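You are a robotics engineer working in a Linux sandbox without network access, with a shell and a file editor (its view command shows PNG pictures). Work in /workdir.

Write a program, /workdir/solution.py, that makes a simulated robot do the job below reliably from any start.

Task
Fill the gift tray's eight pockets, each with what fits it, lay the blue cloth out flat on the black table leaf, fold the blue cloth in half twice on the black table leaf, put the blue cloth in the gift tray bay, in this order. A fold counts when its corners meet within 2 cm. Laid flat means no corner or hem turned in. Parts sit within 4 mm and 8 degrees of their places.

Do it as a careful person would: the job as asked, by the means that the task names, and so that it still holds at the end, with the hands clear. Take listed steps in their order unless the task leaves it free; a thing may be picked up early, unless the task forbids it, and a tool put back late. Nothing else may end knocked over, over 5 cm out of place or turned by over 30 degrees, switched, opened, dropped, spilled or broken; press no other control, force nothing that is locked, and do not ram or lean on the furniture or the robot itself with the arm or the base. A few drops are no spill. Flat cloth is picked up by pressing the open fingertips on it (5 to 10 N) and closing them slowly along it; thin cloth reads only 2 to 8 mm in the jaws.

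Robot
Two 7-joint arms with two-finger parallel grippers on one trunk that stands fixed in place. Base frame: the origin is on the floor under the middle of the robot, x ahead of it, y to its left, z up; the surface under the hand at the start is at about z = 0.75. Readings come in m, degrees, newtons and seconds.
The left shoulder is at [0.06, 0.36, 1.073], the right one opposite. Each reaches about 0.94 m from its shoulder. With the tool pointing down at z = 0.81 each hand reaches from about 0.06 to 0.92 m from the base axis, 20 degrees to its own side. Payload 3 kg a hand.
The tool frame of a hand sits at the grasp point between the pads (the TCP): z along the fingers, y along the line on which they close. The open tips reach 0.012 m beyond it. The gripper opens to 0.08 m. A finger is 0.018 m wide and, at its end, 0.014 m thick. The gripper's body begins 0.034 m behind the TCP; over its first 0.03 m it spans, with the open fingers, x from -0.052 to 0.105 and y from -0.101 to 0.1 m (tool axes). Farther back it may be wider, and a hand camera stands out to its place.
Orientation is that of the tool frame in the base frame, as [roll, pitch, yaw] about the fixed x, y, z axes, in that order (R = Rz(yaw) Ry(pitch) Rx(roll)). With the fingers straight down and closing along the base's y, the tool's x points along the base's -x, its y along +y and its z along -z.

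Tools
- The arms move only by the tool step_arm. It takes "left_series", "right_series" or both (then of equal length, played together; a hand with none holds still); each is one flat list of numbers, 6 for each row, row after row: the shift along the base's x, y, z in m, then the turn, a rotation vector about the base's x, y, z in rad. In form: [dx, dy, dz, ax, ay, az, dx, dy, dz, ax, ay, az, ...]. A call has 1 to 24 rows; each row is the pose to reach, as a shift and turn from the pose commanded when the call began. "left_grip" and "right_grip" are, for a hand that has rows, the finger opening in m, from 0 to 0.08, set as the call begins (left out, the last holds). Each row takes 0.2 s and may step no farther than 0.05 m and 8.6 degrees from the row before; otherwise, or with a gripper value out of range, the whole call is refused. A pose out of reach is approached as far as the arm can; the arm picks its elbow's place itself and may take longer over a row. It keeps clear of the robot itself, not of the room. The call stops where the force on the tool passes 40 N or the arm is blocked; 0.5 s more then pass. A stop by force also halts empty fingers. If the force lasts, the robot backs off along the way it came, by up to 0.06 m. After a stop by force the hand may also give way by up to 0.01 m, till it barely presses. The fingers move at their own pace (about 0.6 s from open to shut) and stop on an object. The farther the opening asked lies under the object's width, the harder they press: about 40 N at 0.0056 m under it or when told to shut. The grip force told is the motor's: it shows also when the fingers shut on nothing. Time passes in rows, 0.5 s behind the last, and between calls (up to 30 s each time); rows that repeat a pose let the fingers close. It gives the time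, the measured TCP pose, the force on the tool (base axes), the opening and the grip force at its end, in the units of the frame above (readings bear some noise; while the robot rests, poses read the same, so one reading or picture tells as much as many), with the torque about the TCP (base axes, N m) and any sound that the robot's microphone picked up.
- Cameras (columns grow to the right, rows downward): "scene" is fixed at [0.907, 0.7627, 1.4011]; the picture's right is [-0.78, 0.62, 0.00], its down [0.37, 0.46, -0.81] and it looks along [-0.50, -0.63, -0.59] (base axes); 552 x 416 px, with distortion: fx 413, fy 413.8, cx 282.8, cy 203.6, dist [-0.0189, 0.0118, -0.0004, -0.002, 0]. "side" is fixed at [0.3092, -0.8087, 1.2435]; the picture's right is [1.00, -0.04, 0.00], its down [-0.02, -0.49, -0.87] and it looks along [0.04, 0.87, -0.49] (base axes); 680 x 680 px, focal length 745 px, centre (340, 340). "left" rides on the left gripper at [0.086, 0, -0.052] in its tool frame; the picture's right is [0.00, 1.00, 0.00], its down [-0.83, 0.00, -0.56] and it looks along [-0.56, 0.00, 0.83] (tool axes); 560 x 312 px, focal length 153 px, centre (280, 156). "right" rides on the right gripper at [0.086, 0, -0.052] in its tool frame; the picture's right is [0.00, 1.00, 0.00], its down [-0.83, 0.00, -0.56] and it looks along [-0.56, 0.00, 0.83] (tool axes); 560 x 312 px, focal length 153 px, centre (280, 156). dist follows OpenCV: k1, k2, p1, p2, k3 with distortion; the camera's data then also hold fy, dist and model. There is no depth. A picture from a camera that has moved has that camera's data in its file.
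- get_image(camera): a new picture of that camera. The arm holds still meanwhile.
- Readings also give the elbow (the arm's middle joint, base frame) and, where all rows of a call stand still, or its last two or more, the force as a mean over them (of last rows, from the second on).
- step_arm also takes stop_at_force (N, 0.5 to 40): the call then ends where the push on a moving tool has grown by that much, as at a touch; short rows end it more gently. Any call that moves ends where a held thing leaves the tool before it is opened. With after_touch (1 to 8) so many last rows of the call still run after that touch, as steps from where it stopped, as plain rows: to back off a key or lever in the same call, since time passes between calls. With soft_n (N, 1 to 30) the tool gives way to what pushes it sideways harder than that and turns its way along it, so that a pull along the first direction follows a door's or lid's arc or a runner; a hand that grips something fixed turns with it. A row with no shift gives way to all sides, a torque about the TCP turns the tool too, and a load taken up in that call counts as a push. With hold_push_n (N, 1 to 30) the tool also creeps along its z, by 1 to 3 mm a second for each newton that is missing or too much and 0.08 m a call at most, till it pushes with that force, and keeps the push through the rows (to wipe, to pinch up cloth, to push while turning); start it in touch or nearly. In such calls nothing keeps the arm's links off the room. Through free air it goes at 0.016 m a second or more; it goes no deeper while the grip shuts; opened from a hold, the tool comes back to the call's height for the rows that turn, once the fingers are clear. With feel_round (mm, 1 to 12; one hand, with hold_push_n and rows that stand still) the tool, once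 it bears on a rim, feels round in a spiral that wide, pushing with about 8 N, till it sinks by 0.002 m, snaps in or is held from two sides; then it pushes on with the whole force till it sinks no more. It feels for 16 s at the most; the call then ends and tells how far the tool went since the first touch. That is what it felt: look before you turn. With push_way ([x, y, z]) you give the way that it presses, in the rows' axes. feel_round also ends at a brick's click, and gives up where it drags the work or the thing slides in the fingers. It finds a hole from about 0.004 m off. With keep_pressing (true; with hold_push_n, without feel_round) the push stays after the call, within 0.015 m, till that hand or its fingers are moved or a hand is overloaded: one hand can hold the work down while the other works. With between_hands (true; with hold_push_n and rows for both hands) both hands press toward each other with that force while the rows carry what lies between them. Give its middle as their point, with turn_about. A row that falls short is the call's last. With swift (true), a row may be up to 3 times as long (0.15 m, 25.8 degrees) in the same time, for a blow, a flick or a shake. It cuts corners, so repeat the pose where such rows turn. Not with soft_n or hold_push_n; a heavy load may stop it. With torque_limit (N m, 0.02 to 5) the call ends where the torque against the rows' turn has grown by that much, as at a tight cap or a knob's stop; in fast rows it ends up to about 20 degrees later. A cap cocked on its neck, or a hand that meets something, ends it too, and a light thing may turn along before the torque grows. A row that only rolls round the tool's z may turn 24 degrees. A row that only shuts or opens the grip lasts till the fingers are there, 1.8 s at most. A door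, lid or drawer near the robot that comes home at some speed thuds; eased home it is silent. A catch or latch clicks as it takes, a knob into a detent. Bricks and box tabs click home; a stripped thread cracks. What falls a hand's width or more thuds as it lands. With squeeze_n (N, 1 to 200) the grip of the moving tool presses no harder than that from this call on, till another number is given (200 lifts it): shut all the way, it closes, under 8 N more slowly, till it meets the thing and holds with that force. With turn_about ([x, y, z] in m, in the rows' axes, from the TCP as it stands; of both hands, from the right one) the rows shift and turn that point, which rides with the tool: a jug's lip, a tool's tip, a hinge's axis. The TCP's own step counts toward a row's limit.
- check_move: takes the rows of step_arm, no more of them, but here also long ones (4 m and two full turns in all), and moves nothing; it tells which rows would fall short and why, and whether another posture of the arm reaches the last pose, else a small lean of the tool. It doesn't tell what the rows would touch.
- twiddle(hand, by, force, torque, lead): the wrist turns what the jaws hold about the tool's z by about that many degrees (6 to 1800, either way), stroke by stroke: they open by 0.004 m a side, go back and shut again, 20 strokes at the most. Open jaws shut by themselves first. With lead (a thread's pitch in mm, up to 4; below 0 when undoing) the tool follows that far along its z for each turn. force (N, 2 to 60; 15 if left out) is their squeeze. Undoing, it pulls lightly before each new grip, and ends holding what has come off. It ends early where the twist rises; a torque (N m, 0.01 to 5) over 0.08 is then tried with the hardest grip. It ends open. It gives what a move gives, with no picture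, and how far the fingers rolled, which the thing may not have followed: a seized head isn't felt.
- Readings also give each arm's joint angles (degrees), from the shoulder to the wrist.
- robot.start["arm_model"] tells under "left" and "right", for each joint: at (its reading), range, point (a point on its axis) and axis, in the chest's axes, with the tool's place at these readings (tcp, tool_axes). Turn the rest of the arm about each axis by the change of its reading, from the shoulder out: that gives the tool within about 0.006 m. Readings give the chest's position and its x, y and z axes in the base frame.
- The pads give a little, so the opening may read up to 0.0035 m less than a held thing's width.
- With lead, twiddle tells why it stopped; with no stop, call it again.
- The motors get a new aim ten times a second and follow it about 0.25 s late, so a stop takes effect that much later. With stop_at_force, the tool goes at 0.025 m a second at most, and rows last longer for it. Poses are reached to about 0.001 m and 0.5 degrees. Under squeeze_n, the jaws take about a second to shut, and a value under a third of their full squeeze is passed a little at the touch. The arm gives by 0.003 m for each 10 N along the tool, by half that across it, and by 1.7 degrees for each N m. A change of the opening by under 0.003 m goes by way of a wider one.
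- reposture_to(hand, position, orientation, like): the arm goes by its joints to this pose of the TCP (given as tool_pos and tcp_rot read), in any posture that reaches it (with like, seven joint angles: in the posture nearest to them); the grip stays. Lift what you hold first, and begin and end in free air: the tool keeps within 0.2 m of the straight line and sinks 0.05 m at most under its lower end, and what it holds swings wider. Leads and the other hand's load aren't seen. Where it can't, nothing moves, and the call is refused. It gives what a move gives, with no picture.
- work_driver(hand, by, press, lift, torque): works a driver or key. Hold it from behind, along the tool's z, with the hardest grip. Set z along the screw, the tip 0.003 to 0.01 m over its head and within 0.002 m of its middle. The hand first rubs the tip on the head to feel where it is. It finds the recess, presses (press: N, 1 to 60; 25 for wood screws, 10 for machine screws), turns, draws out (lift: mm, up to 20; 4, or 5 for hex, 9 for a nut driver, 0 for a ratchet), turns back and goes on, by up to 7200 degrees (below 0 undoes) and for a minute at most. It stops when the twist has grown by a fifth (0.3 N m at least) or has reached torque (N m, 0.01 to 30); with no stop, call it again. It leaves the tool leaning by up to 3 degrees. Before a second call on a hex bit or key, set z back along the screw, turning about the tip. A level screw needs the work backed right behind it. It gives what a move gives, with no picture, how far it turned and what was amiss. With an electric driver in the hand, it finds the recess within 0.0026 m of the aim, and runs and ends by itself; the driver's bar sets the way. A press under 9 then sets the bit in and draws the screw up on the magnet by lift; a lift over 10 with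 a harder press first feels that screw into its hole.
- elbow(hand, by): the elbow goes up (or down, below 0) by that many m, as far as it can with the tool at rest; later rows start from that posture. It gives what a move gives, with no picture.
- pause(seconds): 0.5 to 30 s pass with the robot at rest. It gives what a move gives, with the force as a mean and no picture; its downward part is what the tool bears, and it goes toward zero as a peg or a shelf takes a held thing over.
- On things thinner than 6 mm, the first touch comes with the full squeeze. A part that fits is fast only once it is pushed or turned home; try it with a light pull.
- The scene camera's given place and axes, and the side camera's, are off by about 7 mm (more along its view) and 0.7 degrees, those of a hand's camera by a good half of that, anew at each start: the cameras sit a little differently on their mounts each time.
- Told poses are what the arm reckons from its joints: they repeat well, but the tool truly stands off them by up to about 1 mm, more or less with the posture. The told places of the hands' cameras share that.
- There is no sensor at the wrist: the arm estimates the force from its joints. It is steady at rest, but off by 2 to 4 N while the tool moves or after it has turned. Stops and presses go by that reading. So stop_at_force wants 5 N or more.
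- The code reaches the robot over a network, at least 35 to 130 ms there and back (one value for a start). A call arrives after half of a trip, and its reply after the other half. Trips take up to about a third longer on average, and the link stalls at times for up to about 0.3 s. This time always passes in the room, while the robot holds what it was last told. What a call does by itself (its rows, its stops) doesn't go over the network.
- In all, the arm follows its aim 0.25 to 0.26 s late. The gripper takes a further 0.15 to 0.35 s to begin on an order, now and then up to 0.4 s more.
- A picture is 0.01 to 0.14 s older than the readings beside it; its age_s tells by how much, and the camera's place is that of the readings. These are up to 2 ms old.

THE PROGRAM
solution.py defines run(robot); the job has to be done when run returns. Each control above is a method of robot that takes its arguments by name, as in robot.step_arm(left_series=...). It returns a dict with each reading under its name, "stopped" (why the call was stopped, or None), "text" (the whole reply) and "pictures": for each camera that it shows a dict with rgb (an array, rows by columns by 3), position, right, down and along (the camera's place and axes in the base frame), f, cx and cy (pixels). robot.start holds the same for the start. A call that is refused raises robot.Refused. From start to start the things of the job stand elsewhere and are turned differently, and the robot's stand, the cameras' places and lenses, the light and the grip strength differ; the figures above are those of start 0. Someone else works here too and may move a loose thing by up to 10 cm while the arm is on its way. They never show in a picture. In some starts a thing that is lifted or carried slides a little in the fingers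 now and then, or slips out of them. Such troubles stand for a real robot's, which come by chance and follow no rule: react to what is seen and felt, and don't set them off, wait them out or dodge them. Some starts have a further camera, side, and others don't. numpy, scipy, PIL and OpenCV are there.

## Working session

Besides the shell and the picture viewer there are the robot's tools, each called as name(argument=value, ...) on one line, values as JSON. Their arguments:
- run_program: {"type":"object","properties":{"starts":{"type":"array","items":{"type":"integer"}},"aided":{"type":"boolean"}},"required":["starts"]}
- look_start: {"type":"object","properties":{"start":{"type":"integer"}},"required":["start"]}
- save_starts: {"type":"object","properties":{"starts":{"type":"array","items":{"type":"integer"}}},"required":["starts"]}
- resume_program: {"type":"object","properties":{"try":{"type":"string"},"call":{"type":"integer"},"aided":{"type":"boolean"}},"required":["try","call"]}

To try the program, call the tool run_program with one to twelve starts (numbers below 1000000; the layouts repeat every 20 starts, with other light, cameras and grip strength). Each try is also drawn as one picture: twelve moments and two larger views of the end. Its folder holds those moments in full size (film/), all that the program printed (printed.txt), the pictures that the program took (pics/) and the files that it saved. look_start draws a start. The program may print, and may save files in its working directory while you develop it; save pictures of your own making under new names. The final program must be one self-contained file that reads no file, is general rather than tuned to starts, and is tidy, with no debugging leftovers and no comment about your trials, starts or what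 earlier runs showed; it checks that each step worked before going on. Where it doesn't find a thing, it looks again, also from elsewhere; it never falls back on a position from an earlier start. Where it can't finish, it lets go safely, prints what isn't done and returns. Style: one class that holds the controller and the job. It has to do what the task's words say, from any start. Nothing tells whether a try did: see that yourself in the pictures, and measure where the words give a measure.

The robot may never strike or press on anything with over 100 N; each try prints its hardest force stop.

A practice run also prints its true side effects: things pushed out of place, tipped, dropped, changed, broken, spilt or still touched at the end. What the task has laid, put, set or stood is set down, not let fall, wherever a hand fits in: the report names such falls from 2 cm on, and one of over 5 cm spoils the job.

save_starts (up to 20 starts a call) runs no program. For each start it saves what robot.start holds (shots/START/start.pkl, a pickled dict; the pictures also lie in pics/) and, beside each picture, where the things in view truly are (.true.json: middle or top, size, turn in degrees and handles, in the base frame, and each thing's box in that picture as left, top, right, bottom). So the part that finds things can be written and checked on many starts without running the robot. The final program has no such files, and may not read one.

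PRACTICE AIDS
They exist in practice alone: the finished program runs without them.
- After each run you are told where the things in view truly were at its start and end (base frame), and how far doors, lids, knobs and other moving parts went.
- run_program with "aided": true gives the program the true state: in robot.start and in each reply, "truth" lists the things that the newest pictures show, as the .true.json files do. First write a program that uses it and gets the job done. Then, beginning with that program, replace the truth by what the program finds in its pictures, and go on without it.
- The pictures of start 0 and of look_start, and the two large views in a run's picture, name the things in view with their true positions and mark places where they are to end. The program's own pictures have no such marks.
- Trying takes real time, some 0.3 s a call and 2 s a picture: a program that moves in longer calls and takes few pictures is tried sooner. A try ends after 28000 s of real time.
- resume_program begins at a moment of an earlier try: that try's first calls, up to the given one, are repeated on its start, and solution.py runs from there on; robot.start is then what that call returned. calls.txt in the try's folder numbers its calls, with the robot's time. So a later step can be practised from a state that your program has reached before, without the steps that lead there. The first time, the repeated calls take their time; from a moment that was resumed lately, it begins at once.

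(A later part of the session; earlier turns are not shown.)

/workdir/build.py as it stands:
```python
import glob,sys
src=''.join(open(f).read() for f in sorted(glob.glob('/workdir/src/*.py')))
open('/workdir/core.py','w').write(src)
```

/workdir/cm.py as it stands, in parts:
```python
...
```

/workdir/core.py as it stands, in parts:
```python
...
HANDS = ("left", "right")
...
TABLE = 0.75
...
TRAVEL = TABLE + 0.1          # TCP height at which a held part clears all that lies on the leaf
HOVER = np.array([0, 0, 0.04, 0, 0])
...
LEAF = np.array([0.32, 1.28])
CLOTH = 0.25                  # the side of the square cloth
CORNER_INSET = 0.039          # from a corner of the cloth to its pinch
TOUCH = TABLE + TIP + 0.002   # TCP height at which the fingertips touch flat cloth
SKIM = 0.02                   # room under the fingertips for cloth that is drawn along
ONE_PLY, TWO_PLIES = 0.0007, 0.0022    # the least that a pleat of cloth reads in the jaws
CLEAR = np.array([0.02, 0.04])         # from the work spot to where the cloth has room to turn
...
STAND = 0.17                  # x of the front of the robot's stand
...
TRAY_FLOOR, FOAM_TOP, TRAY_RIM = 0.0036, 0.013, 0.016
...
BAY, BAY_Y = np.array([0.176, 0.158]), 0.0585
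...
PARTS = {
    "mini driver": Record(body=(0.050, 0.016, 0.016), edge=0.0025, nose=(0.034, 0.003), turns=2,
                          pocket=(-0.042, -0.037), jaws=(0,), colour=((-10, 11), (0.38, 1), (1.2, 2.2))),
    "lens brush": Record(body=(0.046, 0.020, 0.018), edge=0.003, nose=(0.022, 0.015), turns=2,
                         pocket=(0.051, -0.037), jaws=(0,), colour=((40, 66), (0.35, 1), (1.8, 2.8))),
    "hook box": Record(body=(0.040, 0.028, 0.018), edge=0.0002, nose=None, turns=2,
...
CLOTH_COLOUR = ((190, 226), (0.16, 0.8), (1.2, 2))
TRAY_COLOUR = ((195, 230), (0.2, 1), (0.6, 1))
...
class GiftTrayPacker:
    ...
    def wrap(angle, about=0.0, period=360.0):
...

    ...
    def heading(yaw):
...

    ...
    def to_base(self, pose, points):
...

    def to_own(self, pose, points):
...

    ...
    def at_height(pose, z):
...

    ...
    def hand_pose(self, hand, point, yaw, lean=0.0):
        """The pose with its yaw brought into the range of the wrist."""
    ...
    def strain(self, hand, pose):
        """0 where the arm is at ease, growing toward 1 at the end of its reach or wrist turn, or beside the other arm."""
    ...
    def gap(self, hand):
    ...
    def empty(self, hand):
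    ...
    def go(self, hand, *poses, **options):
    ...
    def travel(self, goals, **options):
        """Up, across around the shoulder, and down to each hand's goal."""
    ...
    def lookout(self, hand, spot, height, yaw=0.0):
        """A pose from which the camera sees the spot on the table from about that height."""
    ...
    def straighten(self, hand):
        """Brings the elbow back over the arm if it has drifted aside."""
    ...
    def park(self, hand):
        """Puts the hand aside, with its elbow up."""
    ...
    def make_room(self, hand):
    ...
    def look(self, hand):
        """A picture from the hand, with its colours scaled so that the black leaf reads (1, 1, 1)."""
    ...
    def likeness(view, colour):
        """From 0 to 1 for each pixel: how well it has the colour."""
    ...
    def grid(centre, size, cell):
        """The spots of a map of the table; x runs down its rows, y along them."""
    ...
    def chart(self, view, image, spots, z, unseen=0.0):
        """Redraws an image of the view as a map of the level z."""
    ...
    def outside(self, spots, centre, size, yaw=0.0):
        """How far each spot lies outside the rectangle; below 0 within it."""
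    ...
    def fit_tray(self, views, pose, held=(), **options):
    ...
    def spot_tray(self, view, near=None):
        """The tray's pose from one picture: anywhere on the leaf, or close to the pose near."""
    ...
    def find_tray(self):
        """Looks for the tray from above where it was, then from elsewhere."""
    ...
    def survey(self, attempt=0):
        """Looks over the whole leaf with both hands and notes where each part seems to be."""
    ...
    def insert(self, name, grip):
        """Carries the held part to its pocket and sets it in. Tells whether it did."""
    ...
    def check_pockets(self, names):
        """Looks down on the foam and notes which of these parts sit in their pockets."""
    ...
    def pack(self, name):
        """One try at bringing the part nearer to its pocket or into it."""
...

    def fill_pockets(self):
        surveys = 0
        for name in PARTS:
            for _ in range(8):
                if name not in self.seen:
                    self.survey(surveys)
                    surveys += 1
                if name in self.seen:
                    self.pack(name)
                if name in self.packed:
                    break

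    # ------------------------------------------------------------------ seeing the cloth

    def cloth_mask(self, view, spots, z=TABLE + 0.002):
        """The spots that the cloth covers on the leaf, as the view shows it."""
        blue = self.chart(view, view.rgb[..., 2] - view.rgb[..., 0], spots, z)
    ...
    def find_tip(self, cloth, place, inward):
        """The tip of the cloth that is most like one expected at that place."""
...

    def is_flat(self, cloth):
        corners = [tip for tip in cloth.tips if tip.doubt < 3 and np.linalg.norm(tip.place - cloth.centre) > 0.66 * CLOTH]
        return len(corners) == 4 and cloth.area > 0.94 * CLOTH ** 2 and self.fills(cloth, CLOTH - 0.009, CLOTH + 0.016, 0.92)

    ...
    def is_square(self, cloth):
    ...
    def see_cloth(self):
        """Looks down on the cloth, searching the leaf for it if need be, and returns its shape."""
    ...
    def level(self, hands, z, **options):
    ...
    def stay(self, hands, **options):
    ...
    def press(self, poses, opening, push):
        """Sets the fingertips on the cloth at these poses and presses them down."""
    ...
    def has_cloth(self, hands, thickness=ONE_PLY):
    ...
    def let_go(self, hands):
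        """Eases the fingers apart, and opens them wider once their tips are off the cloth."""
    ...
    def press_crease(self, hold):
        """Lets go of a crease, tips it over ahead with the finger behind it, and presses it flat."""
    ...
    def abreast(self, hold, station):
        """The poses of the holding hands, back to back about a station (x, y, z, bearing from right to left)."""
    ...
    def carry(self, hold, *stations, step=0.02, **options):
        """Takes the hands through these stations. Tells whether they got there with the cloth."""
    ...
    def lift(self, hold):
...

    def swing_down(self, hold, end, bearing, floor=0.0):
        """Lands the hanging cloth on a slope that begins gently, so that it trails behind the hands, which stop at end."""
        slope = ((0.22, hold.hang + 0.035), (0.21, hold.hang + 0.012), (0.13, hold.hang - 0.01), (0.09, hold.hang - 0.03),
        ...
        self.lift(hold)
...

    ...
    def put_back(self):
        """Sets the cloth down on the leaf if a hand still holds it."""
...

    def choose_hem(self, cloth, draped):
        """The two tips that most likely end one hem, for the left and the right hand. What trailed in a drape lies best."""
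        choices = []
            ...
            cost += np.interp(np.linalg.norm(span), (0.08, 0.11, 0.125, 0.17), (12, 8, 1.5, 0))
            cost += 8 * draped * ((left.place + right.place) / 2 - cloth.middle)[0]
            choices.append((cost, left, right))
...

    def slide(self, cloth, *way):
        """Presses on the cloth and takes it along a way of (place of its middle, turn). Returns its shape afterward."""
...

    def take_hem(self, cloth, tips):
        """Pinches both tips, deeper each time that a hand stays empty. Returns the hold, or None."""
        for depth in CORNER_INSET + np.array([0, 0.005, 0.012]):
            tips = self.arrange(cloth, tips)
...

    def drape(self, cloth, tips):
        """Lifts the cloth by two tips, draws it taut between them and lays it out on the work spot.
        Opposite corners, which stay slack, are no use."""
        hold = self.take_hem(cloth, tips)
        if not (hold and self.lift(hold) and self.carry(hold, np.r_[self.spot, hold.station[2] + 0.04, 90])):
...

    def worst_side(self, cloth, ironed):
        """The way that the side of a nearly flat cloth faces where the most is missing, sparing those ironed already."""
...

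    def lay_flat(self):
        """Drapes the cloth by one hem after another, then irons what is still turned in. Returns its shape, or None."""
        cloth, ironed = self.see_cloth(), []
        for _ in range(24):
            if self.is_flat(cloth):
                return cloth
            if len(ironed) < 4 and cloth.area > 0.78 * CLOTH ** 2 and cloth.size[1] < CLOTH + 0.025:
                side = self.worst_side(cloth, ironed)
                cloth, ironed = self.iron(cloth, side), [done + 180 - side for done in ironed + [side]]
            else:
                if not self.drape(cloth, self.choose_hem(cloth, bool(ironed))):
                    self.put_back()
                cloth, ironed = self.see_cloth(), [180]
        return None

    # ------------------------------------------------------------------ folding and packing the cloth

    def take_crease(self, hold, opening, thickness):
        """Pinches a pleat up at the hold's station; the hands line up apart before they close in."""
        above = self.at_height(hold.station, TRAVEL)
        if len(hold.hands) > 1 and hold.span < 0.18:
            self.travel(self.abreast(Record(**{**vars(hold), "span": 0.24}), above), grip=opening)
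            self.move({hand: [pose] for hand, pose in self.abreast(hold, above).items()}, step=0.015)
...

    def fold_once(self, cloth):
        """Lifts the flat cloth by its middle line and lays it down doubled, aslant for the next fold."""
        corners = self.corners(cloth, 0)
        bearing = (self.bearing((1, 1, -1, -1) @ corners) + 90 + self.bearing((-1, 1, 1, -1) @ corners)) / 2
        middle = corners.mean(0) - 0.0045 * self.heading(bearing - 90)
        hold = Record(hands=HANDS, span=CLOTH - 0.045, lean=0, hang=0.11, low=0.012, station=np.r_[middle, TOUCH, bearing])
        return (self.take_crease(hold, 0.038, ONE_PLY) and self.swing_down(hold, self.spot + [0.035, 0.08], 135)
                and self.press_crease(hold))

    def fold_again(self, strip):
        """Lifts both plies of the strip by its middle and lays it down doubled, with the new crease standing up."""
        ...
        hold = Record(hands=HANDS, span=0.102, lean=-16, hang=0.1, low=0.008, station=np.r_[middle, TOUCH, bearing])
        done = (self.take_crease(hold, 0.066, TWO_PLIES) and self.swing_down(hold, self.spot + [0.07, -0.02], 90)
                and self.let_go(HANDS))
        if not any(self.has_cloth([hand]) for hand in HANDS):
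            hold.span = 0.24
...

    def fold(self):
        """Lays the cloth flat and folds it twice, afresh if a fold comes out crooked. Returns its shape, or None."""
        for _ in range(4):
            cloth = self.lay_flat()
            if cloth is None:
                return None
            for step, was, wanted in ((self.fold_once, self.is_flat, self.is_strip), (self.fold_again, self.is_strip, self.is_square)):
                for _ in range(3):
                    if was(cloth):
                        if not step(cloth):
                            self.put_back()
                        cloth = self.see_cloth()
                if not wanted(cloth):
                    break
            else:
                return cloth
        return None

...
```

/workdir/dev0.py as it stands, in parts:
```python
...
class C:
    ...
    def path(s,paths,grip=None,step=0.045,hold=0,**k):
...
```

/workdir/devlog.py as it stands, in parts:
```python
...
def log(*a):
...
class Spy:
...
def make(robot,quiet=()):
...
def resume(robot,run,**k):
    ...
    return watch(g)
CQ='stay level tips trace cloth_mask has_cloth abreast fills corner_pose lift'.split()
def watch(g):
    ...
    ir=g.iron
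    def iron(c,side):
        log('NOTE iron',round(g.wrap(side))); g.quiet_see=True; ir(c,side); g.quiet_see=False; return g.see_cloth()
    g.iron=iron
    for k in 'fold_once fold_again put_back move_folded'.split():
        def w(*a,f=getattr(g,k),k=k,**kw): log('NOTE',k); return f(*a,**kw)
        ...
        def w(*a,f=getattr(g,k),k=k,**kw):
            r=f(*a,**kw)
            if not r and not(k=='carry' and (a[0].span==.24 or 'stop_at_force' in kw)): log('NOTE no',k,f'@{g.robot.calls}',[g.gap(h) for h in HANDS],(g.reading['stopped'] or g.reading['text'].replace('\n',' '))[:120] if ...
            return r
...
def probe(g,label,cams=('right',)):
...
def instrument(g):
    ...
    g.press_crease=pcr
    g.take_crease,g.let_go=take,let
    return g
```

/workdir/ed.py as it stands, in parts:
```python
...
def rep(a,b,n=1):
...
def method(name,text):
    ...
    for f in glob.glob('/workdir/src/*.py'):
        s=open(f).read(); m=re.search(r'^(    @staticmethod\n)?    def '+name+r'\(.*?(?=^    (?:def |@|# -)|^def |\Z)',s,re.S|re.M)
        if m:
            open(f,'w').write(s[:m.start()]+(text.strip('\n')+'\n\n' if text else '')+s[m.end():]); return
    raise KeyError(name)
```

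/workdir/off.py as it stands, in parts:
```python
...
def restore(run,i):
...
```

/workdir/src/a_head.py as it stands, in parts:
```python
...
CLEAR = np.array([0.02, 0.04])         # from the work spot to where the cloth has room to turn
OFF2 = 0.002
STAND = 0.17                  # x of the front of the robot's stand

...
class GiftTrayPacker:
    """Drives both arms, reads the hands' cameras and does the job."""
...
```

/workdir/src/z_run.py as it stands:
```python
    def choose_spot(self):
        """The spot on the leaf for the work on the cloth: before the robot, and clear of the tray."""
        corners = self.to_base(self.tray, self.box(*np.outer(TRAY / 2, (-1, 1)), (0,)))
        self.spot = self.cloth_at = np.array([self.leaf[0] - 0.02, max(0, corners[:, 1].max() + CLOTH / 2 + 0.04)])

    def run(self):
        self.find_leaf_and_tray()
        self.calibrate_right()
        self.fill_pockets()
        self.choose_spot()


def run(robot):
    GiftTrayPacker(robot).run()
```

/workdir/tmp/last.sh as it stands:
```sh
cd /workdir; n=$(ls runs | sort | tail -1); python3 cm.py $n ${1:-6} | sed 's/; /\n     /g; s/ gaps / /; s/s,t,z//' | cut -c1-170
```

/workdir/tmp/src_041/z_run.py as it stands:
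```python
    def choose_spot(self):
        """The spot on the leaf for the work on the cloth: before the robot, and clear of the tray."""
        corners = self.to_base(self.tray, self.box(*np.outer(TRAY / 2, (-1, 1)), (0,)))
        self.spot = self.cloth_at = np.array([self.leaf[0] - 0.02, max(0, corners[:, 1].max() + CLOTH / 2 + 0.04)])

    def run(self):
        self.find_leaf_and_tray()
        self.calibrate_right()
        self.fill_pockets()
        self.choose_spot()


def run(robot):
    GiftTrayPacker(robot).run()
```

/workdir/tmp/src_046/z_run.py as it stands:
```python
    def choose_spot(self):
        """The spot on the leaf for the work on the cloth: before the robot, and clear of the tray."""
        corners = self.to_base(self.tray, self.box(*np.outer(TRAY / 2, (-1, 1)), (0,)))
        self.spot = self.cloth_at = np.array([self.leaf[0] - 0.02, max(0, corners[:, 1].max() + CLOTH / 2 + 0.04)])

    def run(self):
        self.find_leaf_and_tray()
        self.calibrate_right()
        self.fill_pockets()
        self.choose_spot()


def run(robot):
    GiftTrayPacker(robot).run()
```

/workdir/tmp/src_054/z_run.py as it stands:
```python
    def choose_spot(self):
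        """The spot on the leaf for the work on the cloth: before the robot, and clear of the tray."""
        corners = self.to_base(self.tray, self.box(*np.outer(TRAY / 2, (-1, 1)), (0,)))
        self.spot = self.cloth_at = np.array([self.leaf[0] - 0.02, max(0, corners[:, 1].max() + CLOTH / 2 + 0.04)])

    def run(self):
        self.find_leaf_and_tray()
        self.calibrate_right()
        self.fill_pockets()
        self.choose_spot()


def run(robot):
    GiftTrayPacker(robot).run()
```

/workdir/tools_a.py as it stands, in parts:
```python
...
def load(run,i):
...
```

View /workdir/tmp/a.png

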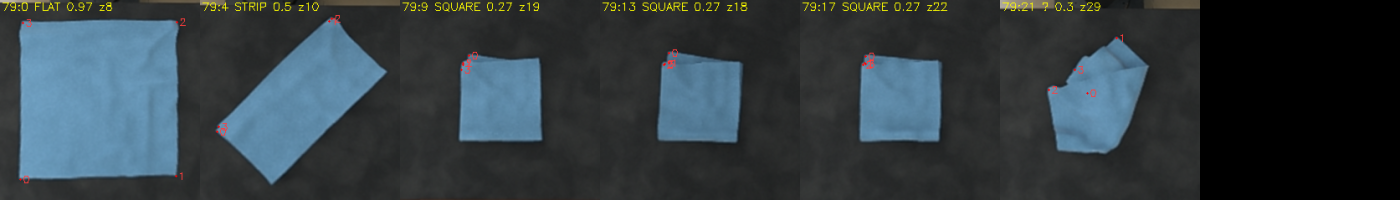

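```bash
cd /workdir; python3 - <<'E'
from off import *
ims=[]
for i in (6,7,10,11,14,15,18,19):
    g,v=restore('056_start79',i); im=cv2.resize(v.raw[150:312,180:420],None,fx=1.8,fy=1.8,interpolation=cv2.INTER_CUBIC); cv2.putText(im,f'{i}',(3,15),0,0.5,(255,255,0),1); ims.append(im)
grid(ims,4)
E
python3 lg.py 056_start79 45 56 | grep '^\.' | cut -c1-160
```

```text
. 45 620.7 r [.6328,-.0183,.8144] F[2.2,-1.0,-1.6] g0.0448 {right_grip: .045}
. 46 623.1 r [.6325,-.0181,.7705] F[-.1,-.7,-.5] g0.0448 {stop_at_force: 10}
. 47 624.5 r [.6332,-.0179,.7643] F[-1.7,-2.6,7.4] g0.0452 {hold_push_n: 7}
. 48 625.8 r [.6282,-.0179,.7643] F[.4,-2.3,5.7] g0.036 {hold_push_n: 7,squeeze_n: 30,right_grip: .036}
. 49 627.0 r [.6233,-.0181,.7643] F[-1.0,-2.8,7.1] g0.0272 {hold_push_n: 7,squeeze_n: 30,right_grip: .027}
. 50 628.3 r [.619,-.0179,.7643] F[.7,-1.6,7.6] g0.0184 {hold_push_n: 7,squeeze_n: 30,right_grip: .018}
. 51 629.6 r [.6144,-.0173,.7645] F[-.1,-2.3,8.6] g0.0112 {hold_push_n: 7,squeeze_n: 30,right_grip: .008999999999999998}
. 52 630.9 r [.6106,-.018,.7645] F[.7,-.8,5.8] g0.01 {hold_push_n: 7,squeeze_n: 30,right_grip: .0}
. 53 631.9 r [.6101,-.0181,.7646] F[.5,-.8,4.3] g0.01 {hold_push_n: 4,squeeze_n: 30,right_grip: .0}
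. 55 633.7 r [.6084,-.0188,.837] F[-.7,-1.2,.7] g0.01
. 56 635.3 r [.6085,-.0182,.897] F[-.9,-.8,-.2] g0.01
```

View /workdir/tmp/a.png

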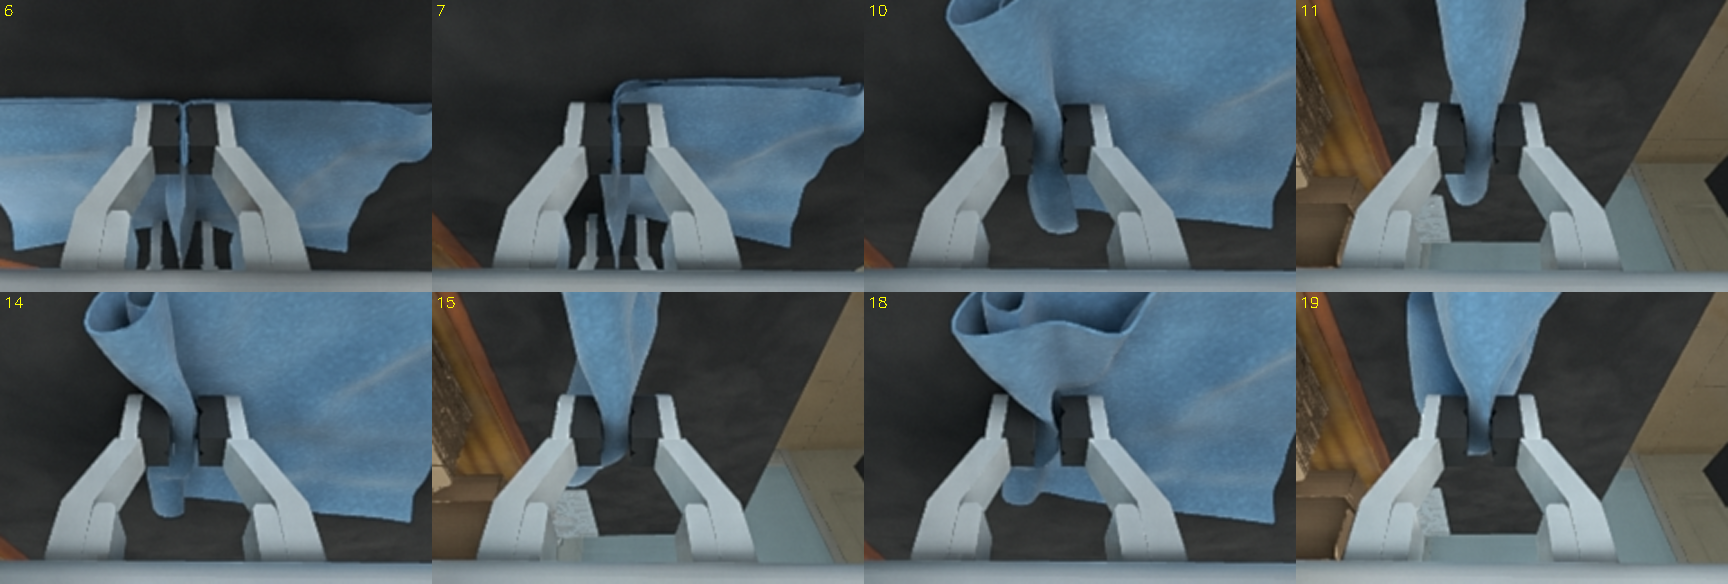

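```bash
cd /workdir; cat off.py | head -40; cat src/e_find.py; python3 - <<'E'
import json,glob,numpy as np
for s in range(20):
    T={}
    for f in glob.glob(f'/workdir/shots/{s}/**/*.true.json',recursive=True):
        d=json.load(open(f)); d=d if isinstance(d,list) else d.get('things',d)
        for t in d: T[t['name']]=t
    t=T['gift tray']; c=t.get('centre') or t.get('middle'); y=np.radians(t['yaw'])
    print(s,T['black table leaf']['top'][0],c[:2],t['yaw'],'edge',round(c[1]+abs(np.cos(y))*.142+abs(np.sin(y))*.093,3),end=' | ')
E
```

```text
import build
from tools_a import *
from core import *
np.set_printoptions(precision=4,suppress=True,linewidth=200)
class Fake:
    def pause(s,**k): return s.last
    def get_image(s,camera): return {'pictures':{camera:s.pic}}
def make(run):
    f=Fake(); f.last=load(run,0)[3]; return GiftTrayPacker(f)
def view(g,run,i):
    n,p,T,l=load(run,i); g.robot.pic=p; g.reading=l; v=g.look(n); v.T=T; v.raw=p['rgb']; return v
def tpose(t):
    n=t['name']; p=np.r_[t['centre'][:2],t['foot_top_z'][0],t['yaw'],0]
    if n in PARTS and PARTS[n].nose: p[:2]-=GiftTrayPacker.heading(p[3])*PARTS[n].nose[0]/2
    return p
def err(n,p,t):
    d=p-tpose(t); k=1 if n not in PARTS or PARTS[n].nose else PARTS[n].turns
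    return np.r_[d[:3]*1000,GiftTrayPacker.wrap(d[3],0,360/k) if k else 0].round(1)
def restore(run,i):
    run=glob.glob(f'runs/{run}*')[0][5:]; g=make(run); st=pickle.load(open(f'runs/{run}/p{i:03d}.pkl','rb'))['state']; vars(g).update(st); return g,view(g,run,i)
def crop(v,u,w=140,h=140,k=3): return cv2.resize(cv2.getRectSubPix(v.raw,(w,h),tuple(map(float,u))),None,fx=k,fy=k,interpolation=cv2.INTER_CUBIC)
    # ------------------------------------------------------------------ finding things

    def spot_leaf(self, views):
        """The middle of the black leaf."""
        spots = self.grid((0.5, 0), (0.76, 1.8), 0.004)
        dark = np.where(spots[..., 1] > 0, *(self.chart(view, self.bare(view), spots, TABLE, 0.5) for view in views))
        out = self.outside(self.grid((0, 0), LEAF + 0.06, 0.004), np.zeros(2), LEAF)
        score = self.contrast(dark, (out < 0) & (out > -0.03), out > 0)
        return spots.reshape(-1, 2)[score.argmax()] if score.max() > 0.25 else None

    def spot_tray(self, view, near=None):
        """The tray's pose from one picture: anywhere on the leaf, or close to the pose near."""
        if near is None:
            spots, yaws, least = self.grid((self.leaf[0], view.place[1]), (0.6, 1.1), 0.004), range(-180, 180, 4), 0.8
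        else:
            spots, yaws, least = self.grid(near[:2], (0.44, 0.44), 0.004), [near[3]], 0.3
        foam, blue = (self.chart(view, self.likeness(view, colour), spots, TABLE + FOAM_TOP)
                      for colour in (FOAM_COLOUR, TRAY_COLOUR))
        window, best = self.grid((0, 0), (0.38, 0.38), 0.004), (least, None)
        for yaw in yaws:
            out = self.outside(window, np.zeros(2), TRAY, yaw)
            bay = window @ self.heading(yaw + 90) > FOAM_Y[1]
            ring = (out > 0.002) & (out < 0.02)
            score = self.contrast(foam, (out < -0.002) & ~bay, ring | (out < 0) & bay)
            score += self.contrast(blue, (out < 0) & bay, ring | (out < 0) & ~bay)
            if score.max() > best[0]:
                best = score.max(), np.r_[spots.reshape(-1, 2)[score.argmax()], TABLE, yaw, 0]
        return None if best[1] is None else self.fit_tray([view], best[1], reaches=(4, 3, 2))[0]

    def spot_part(self, name, view, centre, size, wary=False):
        """The likeliest pose of the part within that area, and a score from 0 to 1."""
        part, spots = PARTS[name], self.grid(centre, size, 0.002)
        z = TABLE + 0.9 * part.body[2]
        doubt = self.near_bottle(view, spots, z) if name == "screw vial" else 0
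        if wary:
            doubt = doubt + 0.25 * (self.outside(spots, self.leaf, LEAF) > 0)
            doubt += 0.2 * (self.outside(spots, self.tray, TRAY, self.tray[3]) < 0)
            doubt += sum(0.08 * (np.linalg.norm(spots - tried[:2], axis=2) < 0.03) for _, tried in self.failed[name])
        chart = self.chart(view, self.likeness(view, part.colour), spots, z)
        chart = cv2.morphologyEx(chart, cv2.MORPH_CLOSE, np.ones((5, 5), np.uint8))
        window, best = self.grid((0, 0), (0.1, 0.1), 0.002), (-1, None)
        for yaw in np.arange(0, 360 / part.turns, 7.5) if part.turns else [0]:
            if part.turns:
                out = self.outside(window, np.zeros(2), part.body, yaw)
            else:
                out = np.linalg.norm(window, axis=2) - part.body[0] / 2
            score = self.contrast(chart, out < 0, (out > 0.002) & (out < 0.01)) - doubt
            if score.max() > best[0]:
                best = score.max(), np.r_[spots.reshape(-1, 2)[score.argmax()], TABLE, yaw, 0]
        return best[1], best[0]

    def near_bottle(self, view, spots, z):
        """A penalty for grey things that join the bottle: its cap looks much like the vial."""
        bottle = self.chart(view, self.likeness(view, PARTS["cleaner bottle"].colour), spots, z) > 0.5
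        return 0.4 * ndimage.binary_dilation(ndimage.binary_opening(bottle, iterations=2), np.ones((3, 3)), 9)

    def point_nose(self, name, pose, view):
        """The pose, turned round if the part's nose is at the other end."""
        if not PARTS[name].nose:
            return pose
        (length, _, height), (reach, thick) = PARTS[name].body, PARTS[name].nose
        xs, z = length / 2 + reach * np.linspace(0.3, 0.85, 12), [(height + thick) / 2]
        aside = thick / 2 + np.linspace(0.003, 0.007, 7)
        strips = np.array([self.box(xs, ys, z) for ys in (thick * np.linspace(-0.3, 0.3, 7), aside, -aside)])

        def stands_out(turn):
            pixels = self.project(view, self.to_base(pose + [0, 0, 0, turn, 0], strips)).astype(np.float32)
            on, *beside = np.median(cv2.remap(view.rgb, pixels, None, cv2.INTER_LINEAR), axis=1)
            coloured = max(0, np.ptp(on) - 0.3 * on.max())
            if name == "lens brush":
                step = min(abs((on - off).mean()) + 3 * np.ptp(on - off) for off in beside)
                return step - 2 * max(0, on.max() - 1.7) - 3 * coloured
            return min(abs((on - off).mean()) for off in beside) - 3 * coloured

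        turn = max((0, 180), key=lambda end: max(stands_out(end + error) for error in range(-6, 7)))
        return pose + [0, 0, 0, turn, 0]

    def find_leaf_and_tray(self):
        for x, height in ((0.5, 0.45), (0.4, 0.5), (0.6, 0.4)):
            self.travel({hand: self.lookout(hand, (x, 0.3 * SIDE[hand]), height) for hand in HANDS}, grip=0.08)
            views = [self.look(hand) for hand in HANDS]
            self.leaf = self.spot_leaf(views)
            if self.leaf is not None:
                self.tray = self.spot_tray(views[1])
                return self.find_tray()
        raise RuntimeError("the black table leaf was not found")

    def find_tray(self):
        """Looks for the tray from above where it was, then from elsewhere."""
        spots = [(self.leaf[0], y) for y in (-0.35, -0.1, -0.55, 0.15)]
        for spot in spots if self.tray is None else [self.tray[:2]] + spots:
            self.travel({"right": self.lookout("right", spot, 0.28)})
            pose = self.spot_tray(self.look("right"))
            if pose is not None:
                self.tray = pose
                return
        raise RuntimeError("the gift tray was not found")

    def calibrate_right(self):
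        """Learns how the right camera sits on its mount from views of the foam from all round."""
        for _ in range(3):
            middle, views = self.to_base(self.tray, [0, np.mean(FOAM_Y), 0])[:2], []
            for yaw, aside, z in ((0, 0.1, 0.11), (-75, 0, 0.08), (0, -0.1, 0.11), (105, 0, 0.08)):
                spot = middle + 0.03 * self.heading(yaw) + [0, aside]
                point = self.in_reach("right", spot)
                lean = 20 * (yaw == 0 and np.linalg.norm(point - spot) > 0.005)
                self.go("right", self.hand_pose("right", np.r_[point, TABLE + z], yaw, lean), rest=1)
                views.append(self.look("right"))
            seeds = [self.spot_tray(view, self.tray) for view in views]
            if all(seed is not None for seed in seeds):
                pose, share = self.fit_tray(views, self.tray, reaches=(3, 3, 2), seeds=seeds,
                                            mount_play=[0.5] * 3 + [0.005] * 3)
                if share > 0.7:
                    self.tray = pose
                    return
            self.mount["right"] = np.zeros(6)
            self.find_tray()
        raise RuntimeError("the pockets could not be measured")

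    def calibrate_left(self, name, pose):
        """Learns the left camera's offset on its mount from two opposite views of a part."""
        views = []
        for yaw in (-90, 90):
            self.travel({"left": self.lookout("left", pose, 0.18, yaw)})
            views.append(self.look("left"))
        seeds = [self.spot_part(name, view, pose[:2], (0.12, 0.12))[0] for view in views]
        seeds = [np.r_[seed[:3], self.wrap(seed[3], pose[3], 360 / (PARTS[name].turns or 360)), 0] for seed in seeds]
        _, share = self.fit_part(name, views, pose, seeds=seeds, mount_play=[0, 0, 0, 0.005, 0.005, 0.003])
        if share < 0.6:
            self.mount["left"] = np.zeros(6)

    def survey(self, attempt=0):
        """Looks over the whole leaf with both hands and notes where each part seems to be."""
        x, height = self.leaf[0] + (0, 0.06, -0.06)[attempt % 3], (0.34, 0.3, 0.38)[attempt % 3]
        best = dict.fromkeys(PARTS, (None, 0.3))
        for ys in ((0.16, -0.36), (0.44, -0.1)):
            self.travel({hand: self.lookout(hand, (x, y + self.leaf[1]), height) for hand, y in zip(HANDS, ys)}, grip=0.08)
            for view, name in product([self.look(hand) for hand in HANDS], PARTS):
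                found = self.spot_part(name, view, (self.leaf[0] + 0.04, view.place[1]), (0.46, 0.48), wary=True)
                best[name] = max(best[name], found, key=lambda candidate: candidate[1])
        self.seen = {name: pose for name, (pose, _) in best.items() if pose is not None}

0 0.418 [0.382, -0.228] -7.0 edge -0.076 | 1 0.618 [0.601, -0.296] -176.0 edge -0.148 | 2 0.518 [0.501, -0.394] -176.0 edge -0.246 | 3 0.518 [0.48, -0.348] 6.0 edge -0.197 | 4 0.468 [0.431, -0.321] 2.0 edge -0.176 | 5 0.468 [0.426, -0.285] 166.0 edge -0.125 | 6 0.418 [0.389, -0.338] 3.0 edge -0.191 | 7 0.418 [0.396, -0.46] 0.0 edge -0.318 | 8 0.518 [0.495, -0.509] -173.0 edge -0.357 | 9 0.468 [0.436, -0.423] -3.0 edge -0.276 | 10 0.468 [0.44, -0.283] 9.0 edge -0.128 | 11 0.618 [0.606, -0.419] -2.0 edge -0.274 | 12 0.518 [0.501, -0.36] 4.0 edge -0.212 | 13 0.418 [0.389, -0.384] 1.0 edge -0.24 | 14 0.418 [0.384, -0.36] -4.0 edge -0.212 | 15 0.418 [0.399, -0.26] -2.0 edge -0.115 | 16 0.568 [0.533, -0.348] 0.0 edge -0.206 | 17 0.368 [0.315, -0.347] -2.0 edge -0.202 | 18 0.468 [0.461, -0.395] -1.0 edge -0.251 | 19 0.568 [0.58, -0.331] 87.0 edge -0.231 | 
```

```bash
cd /workdir; python3 - <<'E'
import glob
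for d in sorted(glob.glob('runs/04[1-7]*')):
    L=[l.split() for l in open(d+'/log.txt') if l.startswith(('SEE','see ','NOTE iron','NOTE hem','NOTE fold','NOTE put'))]
    out='';n=0
    for w in L:
        if w[0]=='NOTE':
            n+=1
            if w[1].startswith('fold') or n>9: break
            out+=' | '+{'iron':'I'+w[-1],'hem':'D','put_back':'pb'}[w[1]]; last=w[1]
        elif w[0]=='SEE' and (not n or last!='iron') or w[0]=='see' and last=='iron': out+=' '+w[4][1:]+('F' if 'FLAT' in w[2] else '')
    if out: print(d[5:8],d[-2:],out)
E
```

```text
041 20  .35 | D .87 | D .87 | D .87 | D .87 | D .87 | D .87 | D .87 | D .87 | D .87
041 30  .28 | D .45 | D .37 | D .44 | D .48 | D .8 | D .4 | D .41 | D .62 | D .87
041 37  .35 | D .42 | D .43 | D .32 | D .33 | D .48 | D .49 | D .49 | D .6 | D .39
041 41  .26 | D .27 | D .28 | D .43 | D .45 | D .45 | D .45 | D .44 | D .39 | D .18
041 46  .31 | D .65 | D .51 | D .52 | D .52 | D .53 | D .6 | D .61 | D .59 | D .59
041 59  .39 | D .89 | D .9 | D .83 | D .86 | D .86 | D .68 | D .79 | D .7 | D .65
042 32  .97F | D .98F
043 32  .97F | D .97F .5 | D .51 .28 | D .3 | D .37
044 32  .97F | D .98F .84 | D .88 .8
045 27  .33 | D .38 | D .81 | D .88 | D .91 | D .59 | D .84 | D .81
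045 31  .35 | D .81 | D .95 | D .89 | D .89 | D .86 | D .85 | D .88
045 44  .3 | D .32 | D .47 | D .46 | D .59 | D .92 | D .86 | D .9
045 49  .25 | D .54 | D .95 | D .92 | D .88 | D .87 | D .84 | D .8
045 57  .35 | D .58 | D .65 | D .96 | D .64 | D .65 | D .63 | D .88
045 66  .31 | D .37 | D .3 | D .32 | D .33 | D .34 | D .33 | D .37
046 32  .97F .9 .89 .98F .98F .97F .98F
047 42  .36 | D .7 | D .88 | I9 .74 .79 | I-99 .78 .91 | I2 .76 .95F
047 47  .33 | D .62 | D .94 | I89 .94 .97F
047 61  .26 | D | pb .25 | D .39 | D .66 | D .91 | I-1 .68 .74 | D .92 | I-1 .69 .73 | D .89
047 64  .3 | D | pb .39 | D .44 | D .4 | D .49 | D .63 | D .89 | I-1 .9 .81 | I-1 .82 .93
047 77  .35 | D | pb .45 | D .85 | I3 .85 .96F
047 79  .39 | D .86 | I-10 .92 .97F
```

```bash
cd /workdir; python3 - <<'E'
from ed import *
rep('OFF2 = 0.002\n','',1); rep('OFF2 *','0.002 *',1)
method('swing_down','''    def slope(self, hold, end, bearing, floor=0.0):
        """The stations of a landing that begins gently, so that the hanging cloth comes to trail behind the hands."""
        steps = ((0.22, hold.hang + 0.035), (0.21, hold.hang + 0.012), (0.13, hold.hang - 0.01), (0.09, hold.hang - 0.03),
                 (0.03, SKIM), (0, hold.low))
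        return [np.r_[end - back * self.heading(bearing - 90), TOUCH + floor + z, bearing] for back, z in steps]

    def swing_down(self, hold, *slopes):
        """Lifts the cloth and lands it along the first of these slopes that the arms can follow at ease."""
        stations = min(slopes, key=lambda slope: round(max(self.strain(hand, pose) for station in slope
                                                           for hand, pose in self.abreast(hold, station).items()), 1))
        self.lift(hold)
        self.carry(hold, self.at_height(hold.station, stations[0][2] + 0.03), stations[0] + [0, 0, 0.03, 0], rest=4)
        return self.has_cloth(hold.hands) and self.carry(hold, *stations)
''')
method('fold_once','''    def fold_once(self, cloth):
        """Lifts the flat cloth by its middle line and lays it down doubled, aslant for the next fold.
        The line is shifted and turned a little, for what the outer plies lose in the bends."""
        corners = np.array([self.find_tip(cloth, place, self.bearing(cloth.middle - place)).place for place in self.corners(cloth, 0)])
        bearing = (self.bearing((1, 1, -1, -1) @ corners) + 90 + self.bearing((-1, 1, 1, -1) @ corners)) / 2 - 1.5
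        middle = corners.mean(0) - 0.006 * self.heading(bearing - 90)
        hold = Record(hands=HANDS, span=CLOTH - 0.045, lean=0, hang=0.11, low=0.012, station=np.r_[middle, TOUCH, bearing])
        slopes = [self.slope(hold, self.spot + [0.03, y], 135) for y in (0.08, 0.06, 0.04, 0.02)]
        return self.take_crease(hold, 0.04, ONE_PLY) and self.swing_down(hold, *slopes) and self.press_crease(hold)
''')
rep('''        done = (self.take_crease(hold, 0.066, TWO_PLIES) and self.swing_down(hold, self.spot + [0.07, -0.02], 90)
                and self.let_go(HANDS))
''','''        slope = self.slope(hold, np.array([max(self.spot[0] + 0.06, STAND + 0.27), self.spot[1] - 0.02]), 90)
        done = self.take_crease(hold, 0.066, TWO_PLIES) and self.swing_down(hold, slope) and self.let_go(HANDS)
''',1)
method('iron','''    def iron(self, cloth):
        """Slides the near side of the cloth out over the leaf's edge and back, which draws it flat."""
        turn = self.wrap(-cloth.yaw, 0, 90)
        out = np.array([self.leaf[0] - LEAF[0] / 2 + 0.035, self.spot[1]])
        return self.slide(cloth, (self.spot, turn), (out, turn), (out, turn), (out, turn), (self.spot + [0.01, 0], turn))
''')
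rep('def choose_hem(self, cloth, draped):','def choose_hem(self, cloth, ironed):',1)
rep('What trailed in a drape lies best.','A side that is ironed lies best.',1)
rep('cost += 8 * draped * ((left.place + right.place) / 2 - cloth.middle)[0]','cost -= sum(8 * ((left.place + right.place) / 2 - cloth.middle) @ self.heading(side) for side in ironed[:1])',1)
rep('def take_hem(self, cloth, tips):','def take_hem(self, cloth, tips, inset):',1)
rep('for depth in CORNER_INSET + np.array','for depth in inset + np.array',1)
rep('def drape(self, cloth, tips):','def drape(self, cloth, tips, inset):',1)
rep('hold = self.take_hem(cloth, tips)','hold = self.take_hem(cloth, tips, inset)',1)
method('lay_flat','''    def lay_flat(self):
        """Drapes the cloth by one hem after another, then irons what is still turned in. Returns its shape.
        Cloth that stays doubled is pinched farther in, where the fingers take the top ply alone."""
        cloth, ironed, stalled = self.see_cloth(), [], 0
        for _ in range(ROUNDS):
            if self.is_flat(cloth):
                return cloth
            if len(ironed) < 4 and self.is_spread(cloth):
                turn = self.wrap(180 - self.worst_side(cloth, ironed))
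                if abs(turn) > 45:
                    cloth = self.slide(cloth, (self.spot + CLEAR, 0), (self.spot + CLEAR, turn))
                ironed = [side + turn for side in ironed] + [180]
                if self.is_spread(cloth):
                    cloth = self.iron(cloth)
            else:
                area = cloth.area
                if not self.drape(cloth, self.choose_hem(cloth, ironed), CORNER_INSET + 0.03 * (stalled % 3 == 2)):
                    self.put_back()
                cloth, ironed = self.see_cloth(), [180]
                stalled = stalled + 1 if cloth.area < min(1.1 * area, 0.6 * CLOTH ** 2) else 0
        raise RuntimeError("the cloth does not lie flat")
''')
rep('STAND = 0.17 ','ROUNDS = 30                   # drapes and ironings before the cloth is given up\nSTAND = 0.17 ',1)
rep('''    def is_flat(self, cloth):''','''    @staticmethod
    def is_spread(cloth):
        return cloth.area > 0.78 * CLOTH ** 2 and cloth.size[1] < CLOTH + 0.025

    def is_flat(self, cloth):''',1)
method('fold','''    def fold(self):
        """Lays the cloth flat and folds it twice, afresh if a fold comes out crooked. Returns its shape."""
        for _ in range(5):
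            cloth = self.lay_flat()
            for step, was, wanted in ((self.fold_once, self.is_flat, self.is_strip), (self.fold_again, self.is_strip, self.is_square)):
                for _ in range(3):
                    if was(cloth):
                        if not step(cloth):
                            self.put_back()
                        cloth = self.see_cloth()
                if not wanted(cloth):
                    break
            else:
                return cloth
        raise RuntimeError("the folds came out crooked")
''')
method('move_folded','''    def take_folded(self, cloth):
        """Grips the folded cloth by its last crease, which lies ahead. The finger on the cloth stands still
        while the other sweeps in, so that no ply is dragged. Returns the hold, or None."""
        right, left = self.corners(cloth, 0)[:2]
        bearing = self.bearing(left - right)
        ahead = self.heading(bearing - 90)
        root = (left + right) / 2 - 0.033 * ahead
        if self.press({"right": np.r_[root + 0.025 * ahead, TOUCH, bearing, 0]}, 0.05, 7):
            for opening in (0.04, 0.03, 0.02, 0.01, 0):
                self.go("right", np.r_[root + opening / 2 * ahead, self.pose["right"][2:]], hold_push_n=7, grip=opening, squeeze_n=200)
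            self.stay(["right"], rest=1, hold_push_n=4, grip=0)
            if self.has_cloth(["right"], TWO_PLIES):
                return Record(hands=["right"], span=0, lean=0, hang=0.105, low=0.012, station=np.r_[root, TOUCH, bearing])
        self.let_go(["right"])
        return None

    def see_bay(self):
        """Looks down on the tray. Returns spots round the bay, in the tray's frame, and how bright blue they are."""
        self.make_room("right")
        for _ in range(3):
            self.travel({"right": self.lookout("right", self.to_base(self.tray, (0, BAY_Y / 2, 0)), 0.24)}, grip=0.08, rest=1)
            view = self.look("right")
            pose = self.spot_tray(view, self.tray)
            if pose is not None and self.fit_tray([view], pose, reaches=(2,))[1] > 0.5:
                self.tray = pose
                own = self.grid((0, BAY_Y), BAY + 0.16, 0.002)
                spots = self.to_base(pose, np.dstack([own, np.zeros(own.shape[:2])]))[..., :2]
                blue = view.rgb[..., 1] * (self.likeness(view, CLOTH_COLOUR) + self.likeness(view, TRAY_COLOUR) > 0.5)
                return own, self.chart(view, blue, spots, TABLE + TRAY_FLOOR + 0.004)
            self.find_tray()
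        raise RuntimeError("the gift tray's bay was not found")

    def pack_cloth(self):
        """Folds the cloth and lays it in the bay, sliding it in if it lies over the rim."""
        self.choose_spot()
        own, shades = self.see_bay()
        beyond = self.outside(own, np.array([0, BAY_Y]), BAY)
        bare, cloth = np.median(shades[beyond < -0.01]), None
        for _ in range(5):
            if cloth is None or not self.is_square(cloth):
                cloth = self.fold()
            hold = self.take_folded(cloth)
            middle = self.to_base(self.tray, (0, BAY_Y, 0))[:2]
            yaws = sorted(self.wrap(self.tray[3] + np.array([0, -90, 180])), key=abs)[:2]
            if hold and self.swing_down(hold, *(self.slope(hold, middle + 0.045 * self.heading(yaw), yaw + 90, TRAY_FLOOR) for yaw in yaws)):
                self.let_go(hold.hands)
            self.put_back()
            for _ in range(3):
                covered = ndimage.binary_opening(self.see_bay()[1] > 1.3 * bare, iterations=2)
                inside = own[covered & (beyond < 0.004)]
                if len(inside) * 0.002 ** 2 < CLOTH ** 2 / 10:
                    break
                if len(inside) > 0.98 * covered.sum():
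                    return
                start, end = (self.hand_pose("right", np.r_[self.to_base(self.tray, np.r_[spot, 0])[:2], TOUCH + TRAY_FLOOR], 45)
                              for spot in (inside.mean(0), inside.mean(0) + [0, BAY_Y] - own[covered].mean(0)))
                if self.press({"right": start}, 0.02, 5):
                    self.go("right", end, step=0.005, hold_push_n=5)
                self.level(["right"], TRAVEL)
            cloth = self.see_cloth()
        raise RuntimeError("the cloth could not be laid in the bay")
''')
method('fill_pockets','''    def fill_pockets(self):
        """Packs each part that is not in its pocket, till one look at the tray shows them all there."""
        surveys = 0
        for _ in range(3):
            for name, _ in product(PARTS, range(8)):
                if name not in self.packed and name not in self.seen:
                    self.survey(surveys)
                    surveys += 1
                if name not in self.packed and name in self.seen:
                    self.pack(name)
            self.check_pockets(PARTS)
            self.seen = {}
            if len(self.packed) == len(PARTS):
                return
        raise RuntimeError("no pocket holds the " + " or the ".join(name for name in PARTS if name not in self.packed))
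''')
open('src/z_run.py','w').write('''    # ------------------------------------------------------------------ the job

    def stand_clear(self):
        """Sets down whatever is still held and takes the hands aside."""
        self.put_back()
        for hand in HANDS:
            if self.reading[hand + "_finger_force"] > 5 and not self.empty(hand):
                self.level([hand], TOUCH, step=0.01, stop_at_force=8)
                self.go(hand, grip=self.gap(hand) + 0.01)
            self.park(hand)

    def run(self):
        steps = [("filling the pockets", (self.find_leaf_and_tray, self.calibrate_right, self.fill_pockets)),
                 ("laying the cloth flat, folding it and putting it in the bay", (self.pack_cloth,)),
                 ("the last look at the pockets", (self.fill_pockets,))]
        try:
            while steps:
                for action in steps[0][1]:
                    action()
                print("Done:", steps.pop(0)[0])
        except (RuntimeError, self.robot.Refused) as trouble:
            print(f"Not done: {'; '.join(name for name, _ in steps)} ({trouble})")
        with suppress(self.robot.Refused):
            self.stand_clear()


def run(robot):
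    GiftTrayPacker(robot).run()
''')
s=open('devlog.py').read()
s=s.replace("""    def iron(c,side):
        log('NOTE iron',round(g.wrap(side))); g.quiet_see=True; ir(c,side); g.quiet_see=False; return g.see_cloth()""","""    def iron(c):
        log('NOTE iron'); return ir(c)""").replace("put_back move_folded","take_folded").replace("a[0].span==.24 or 'stop_at_force' in kw","a[0].span==.24 or 'stop_at_force' in kw or kw.get('step')==.008").replace("corner_pose lift","corner_pose lift slope is_spread")
s=s.replace("    g.take_crease,g.let_go=take,let\n","""    g.take_crease,g.let_go=take,let
    tf,sb=g.take_folded,g.see_bay
    def tfo(c):
        h=tf(c)
        if h: probe(g,'regrip')
        return h
    def sba():
        r=sb(); t=g.robot.T['blue cloth']; q=np.array(t['own_corners']); D=np.linalg.norm(q[:,None]-q,axis=2).max()
        log('NOTE bay',g.robot.n-1,f'@{g.robot.calls}',((g.to_own(g.tray,t['centre'])-[0,BAY_Y,0])*1e3).round(),'MAX',round(D*1e3),'top',round(t['top_z']*1e3-750),np.percentile(r[1][60:100,60:100],50).round(2)); return r
    g.take_folded,g.see_bay=tfo,sba
""")
open('devlog.py','w').write(s)
E
python3 build.py; cat > sol_full.py <<'E'
import sys; sys.path.insert(0,'/workdir')
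from devlog import *
def run(robot):
    t=time.time(); g=instrument(watch(make(robot,CQ))); core.ROUNDS=11
    lf=g.lay_flat; n=[0]
    def once():
        n[0]+=1
        if n[0]>1 and g.see_cloth().area<.04: raise RuntimeError('refold')
        return lf()
    g.lay_flat=once
    try: g.run()
    except Exception: log(traceback.format_exc()); print('EXC')
    print(len(g.packed),round(time.time()-t),g.robot.calls)
E
cat > solution.py <<'E'
import sys; sys.path.insert(0,'/workdir')
from exp2 import *
def run(robot):
    try:
        g=instrument(resume(robot,'047_start79')); core.ROUNDS=2
        g.pack_cloth(); g.fill_pockets(); g.stand_clear()
        g.reading=robot.elbow(hand='right',by=-.1); log('NOTE',g.reading['right_joint angles']); g.straighten('right'); log('NOTE',g.reading['right_joint angles'],g.reading['right_tool_pos']); g.go('right',g.pose['right']+HOVER); log('NOTE',g.reading['right_tool_pos'],g.reading['right_tcp_rot'])
    except Exception: log(traceback.format_exc()); print('EXC')
E
```

```text
(no output)
```

resume_program(try="047_start79", call=322, aided=true)

```text
start 79: the program ran to its end; ended at 528 s after 1 calls; force stops 0; side effects: none; picture: runs/057_start79/film.png
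truly, at the start (base frame, m): gift tray middle [0.58, -0.331, 0.758], turned 87.0 degrees; cleaner bottle middle [0.672, 0.016, 0.763], turned -86.0 degrees; mini driver middle [0.463, 0.165, 0.758], turned -165.0 degrees; lens brush middle [0.599, 0.19, 0.759], turned 42.0 degrees; gel pot middle [0.464, 0.07, 0.761], turned -25.0 degrees; pad pot middle [0.678, 0.185, 0.76], turned 44.0 degrees; screw vial middle [0.734, 0.078, 0.763], turned 171.0 degrees; hook box middle [0.607, 0.063, 0.759], turned -133.0 degrees; wax cube middle [0.573, 0.333, 0.761], turned 33.0 degrees; blue cloth middle [0.56, -0.078, 0.764], its own corners [[0.536, 0.016, 0.751], [0.543, -0.088, 0.75], [0.607, -0.204, 0.751], [0.629, 0.003, 0.751]], 39% lying open; black table leaf top [0.568, -0.05, 0.75], turned -90.0 degrees; gift tray bay top [0.521, -0.328, 0.753], turned 87.0 degrees; left temple arm middle [0.8, -0.209, 0.779], turned to -0.0 degrees (shut 85.0, open 0.0); corner tab middle [0.804, 0.162, 0.805], turned to 0.0 degrees (shut 0.0, open 90.0); corner tab middle [0.803, 0.16, 0.803], turned to 0.0 degrees (shut 0.0, open 90.0); box near end wall middle [0.796, 0.116, 0.806], turned to 3.0 degrees (shut 0.0, open 90.0)
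truly, at the end (base frame, m): gift tray middle [0.578, -0.333, 0.758], turned 87.0 degrees; cleaner bottle middle [0.65, -0.373, 0.767], turned 87.0 degrees; mini driver middle [0.612, -0.377, 0.762], turned 87.0 degrees; lens brush middle [0.617, -0.283, 0.763], turned 87.0 degrees; gel pot middle [0.658, -0.275, 0.765], turned 137.0 degrees; pad pot middle [0.693, -0.313, 0.764], turned 23.0 degrees; screw vial middle [0.701, -0.27, 0.767], turned 150.0 degrees; hook box middle [0.69, -0.402, 0.763], turned -93.0 degrees; wax cube middle [0.692, -0.357, 0.765], turned -3.0 degrees; blue cloth middle [0.551, 0.007, 0.751], its own corners [[0.675, -0.116, 0.751], [0.669, 0.125, 0.752], [0.43, 0.127, 0.751], [0.431, -0.112, 0.751]], 97% lying open; black table leaf top [0.568, -0.05, 0.75], turned -90.0 degrees; gift tray bay top [0.519, -0.33, 0.753], turned 87.0 degrees; corner tab middle [0.791, 0.069, 0.807], turned to 5.0 degrees (shut 0.0, open 90.0); corner tab middle [0.791, 0.067, 0.804], turned to 0.0 degrees (shut 0.0, open 90.0); box near end wall middle [0.796, 0.116, 0.806], turned to 3.0 degrees (shut 0.0, open 90.0); box near end wall middle [0.795, 0.114, 0.803], turned to 0.0 degrees (shut 0.0, open 90.0)
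truly, parts that move: left temple arm turns from 85 (shut) to 0 (open) degrees: -0 at the start, -0 to -0 on the way, -0 at the end; corner tab turns from 0 (shut) to 90 (open) degrees: 0 at the start, 0 to 5 on the way, 5 at the end; corner tab turns from 0 (shut) to 90 (open) degrees: 0 at the start, 0 to 0 on the way, 0 at the end; box near end wall turns from 0 (shut) to 90 (open) degrees: 3 at the start, 3 to 3 on the way, 3 at the end; box near end wall turns from 0 (shut) to 90 (open) degrees: 3 at the start, 3 to 3 on the way, 3 at the end; box near end wall turns from 0 (shut) to 90 (open) degrees: 0 at the start, 0 to 0 on the way, 0 at the end
EXC
```

```bash
cd /workdir; sh tmp/last.sh 7
```

```text
057_start79 Traceback (most recent call last):
  File "solution.py", line 6, in run
  File "/workdir/devlog.py", line 40, in w
  File "/workdir/core.py", line 1321, in pack_cloth
AttributeError: 'GiftTrayPacker' object has no attribute 'choose_spot'. Did you mean: 'choose_hem'?Traceback (most recent call last):
  File "/workdir/cm.py", line 15, in <module>
    grid(rows,W)
    ~~~~^^^^^^^^
  File "/workdir/tools_a.py", line 27, in grid
    cv2.imwrite(name,np.vstack([np.hstack(ims[i:i+n]) for i in range(0,len(ims),n)])[...,::-1])
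                     ~~~~~~~~~^^^^^^^^^^^^^^^^^^^^^^^^^^^^^^^^^^^^^^^^^^^^^^^^^^^^^^
    return _nx.concatenate(arrs, 0, dtype=dtype, casting=casting)
           ~~~~~~~~~~~~~~~^^^^^^^^^^^^^^^^^^^^^^^^^^^^^^^^^^^^^^^
ValueError: need at least one array to concatenate
```

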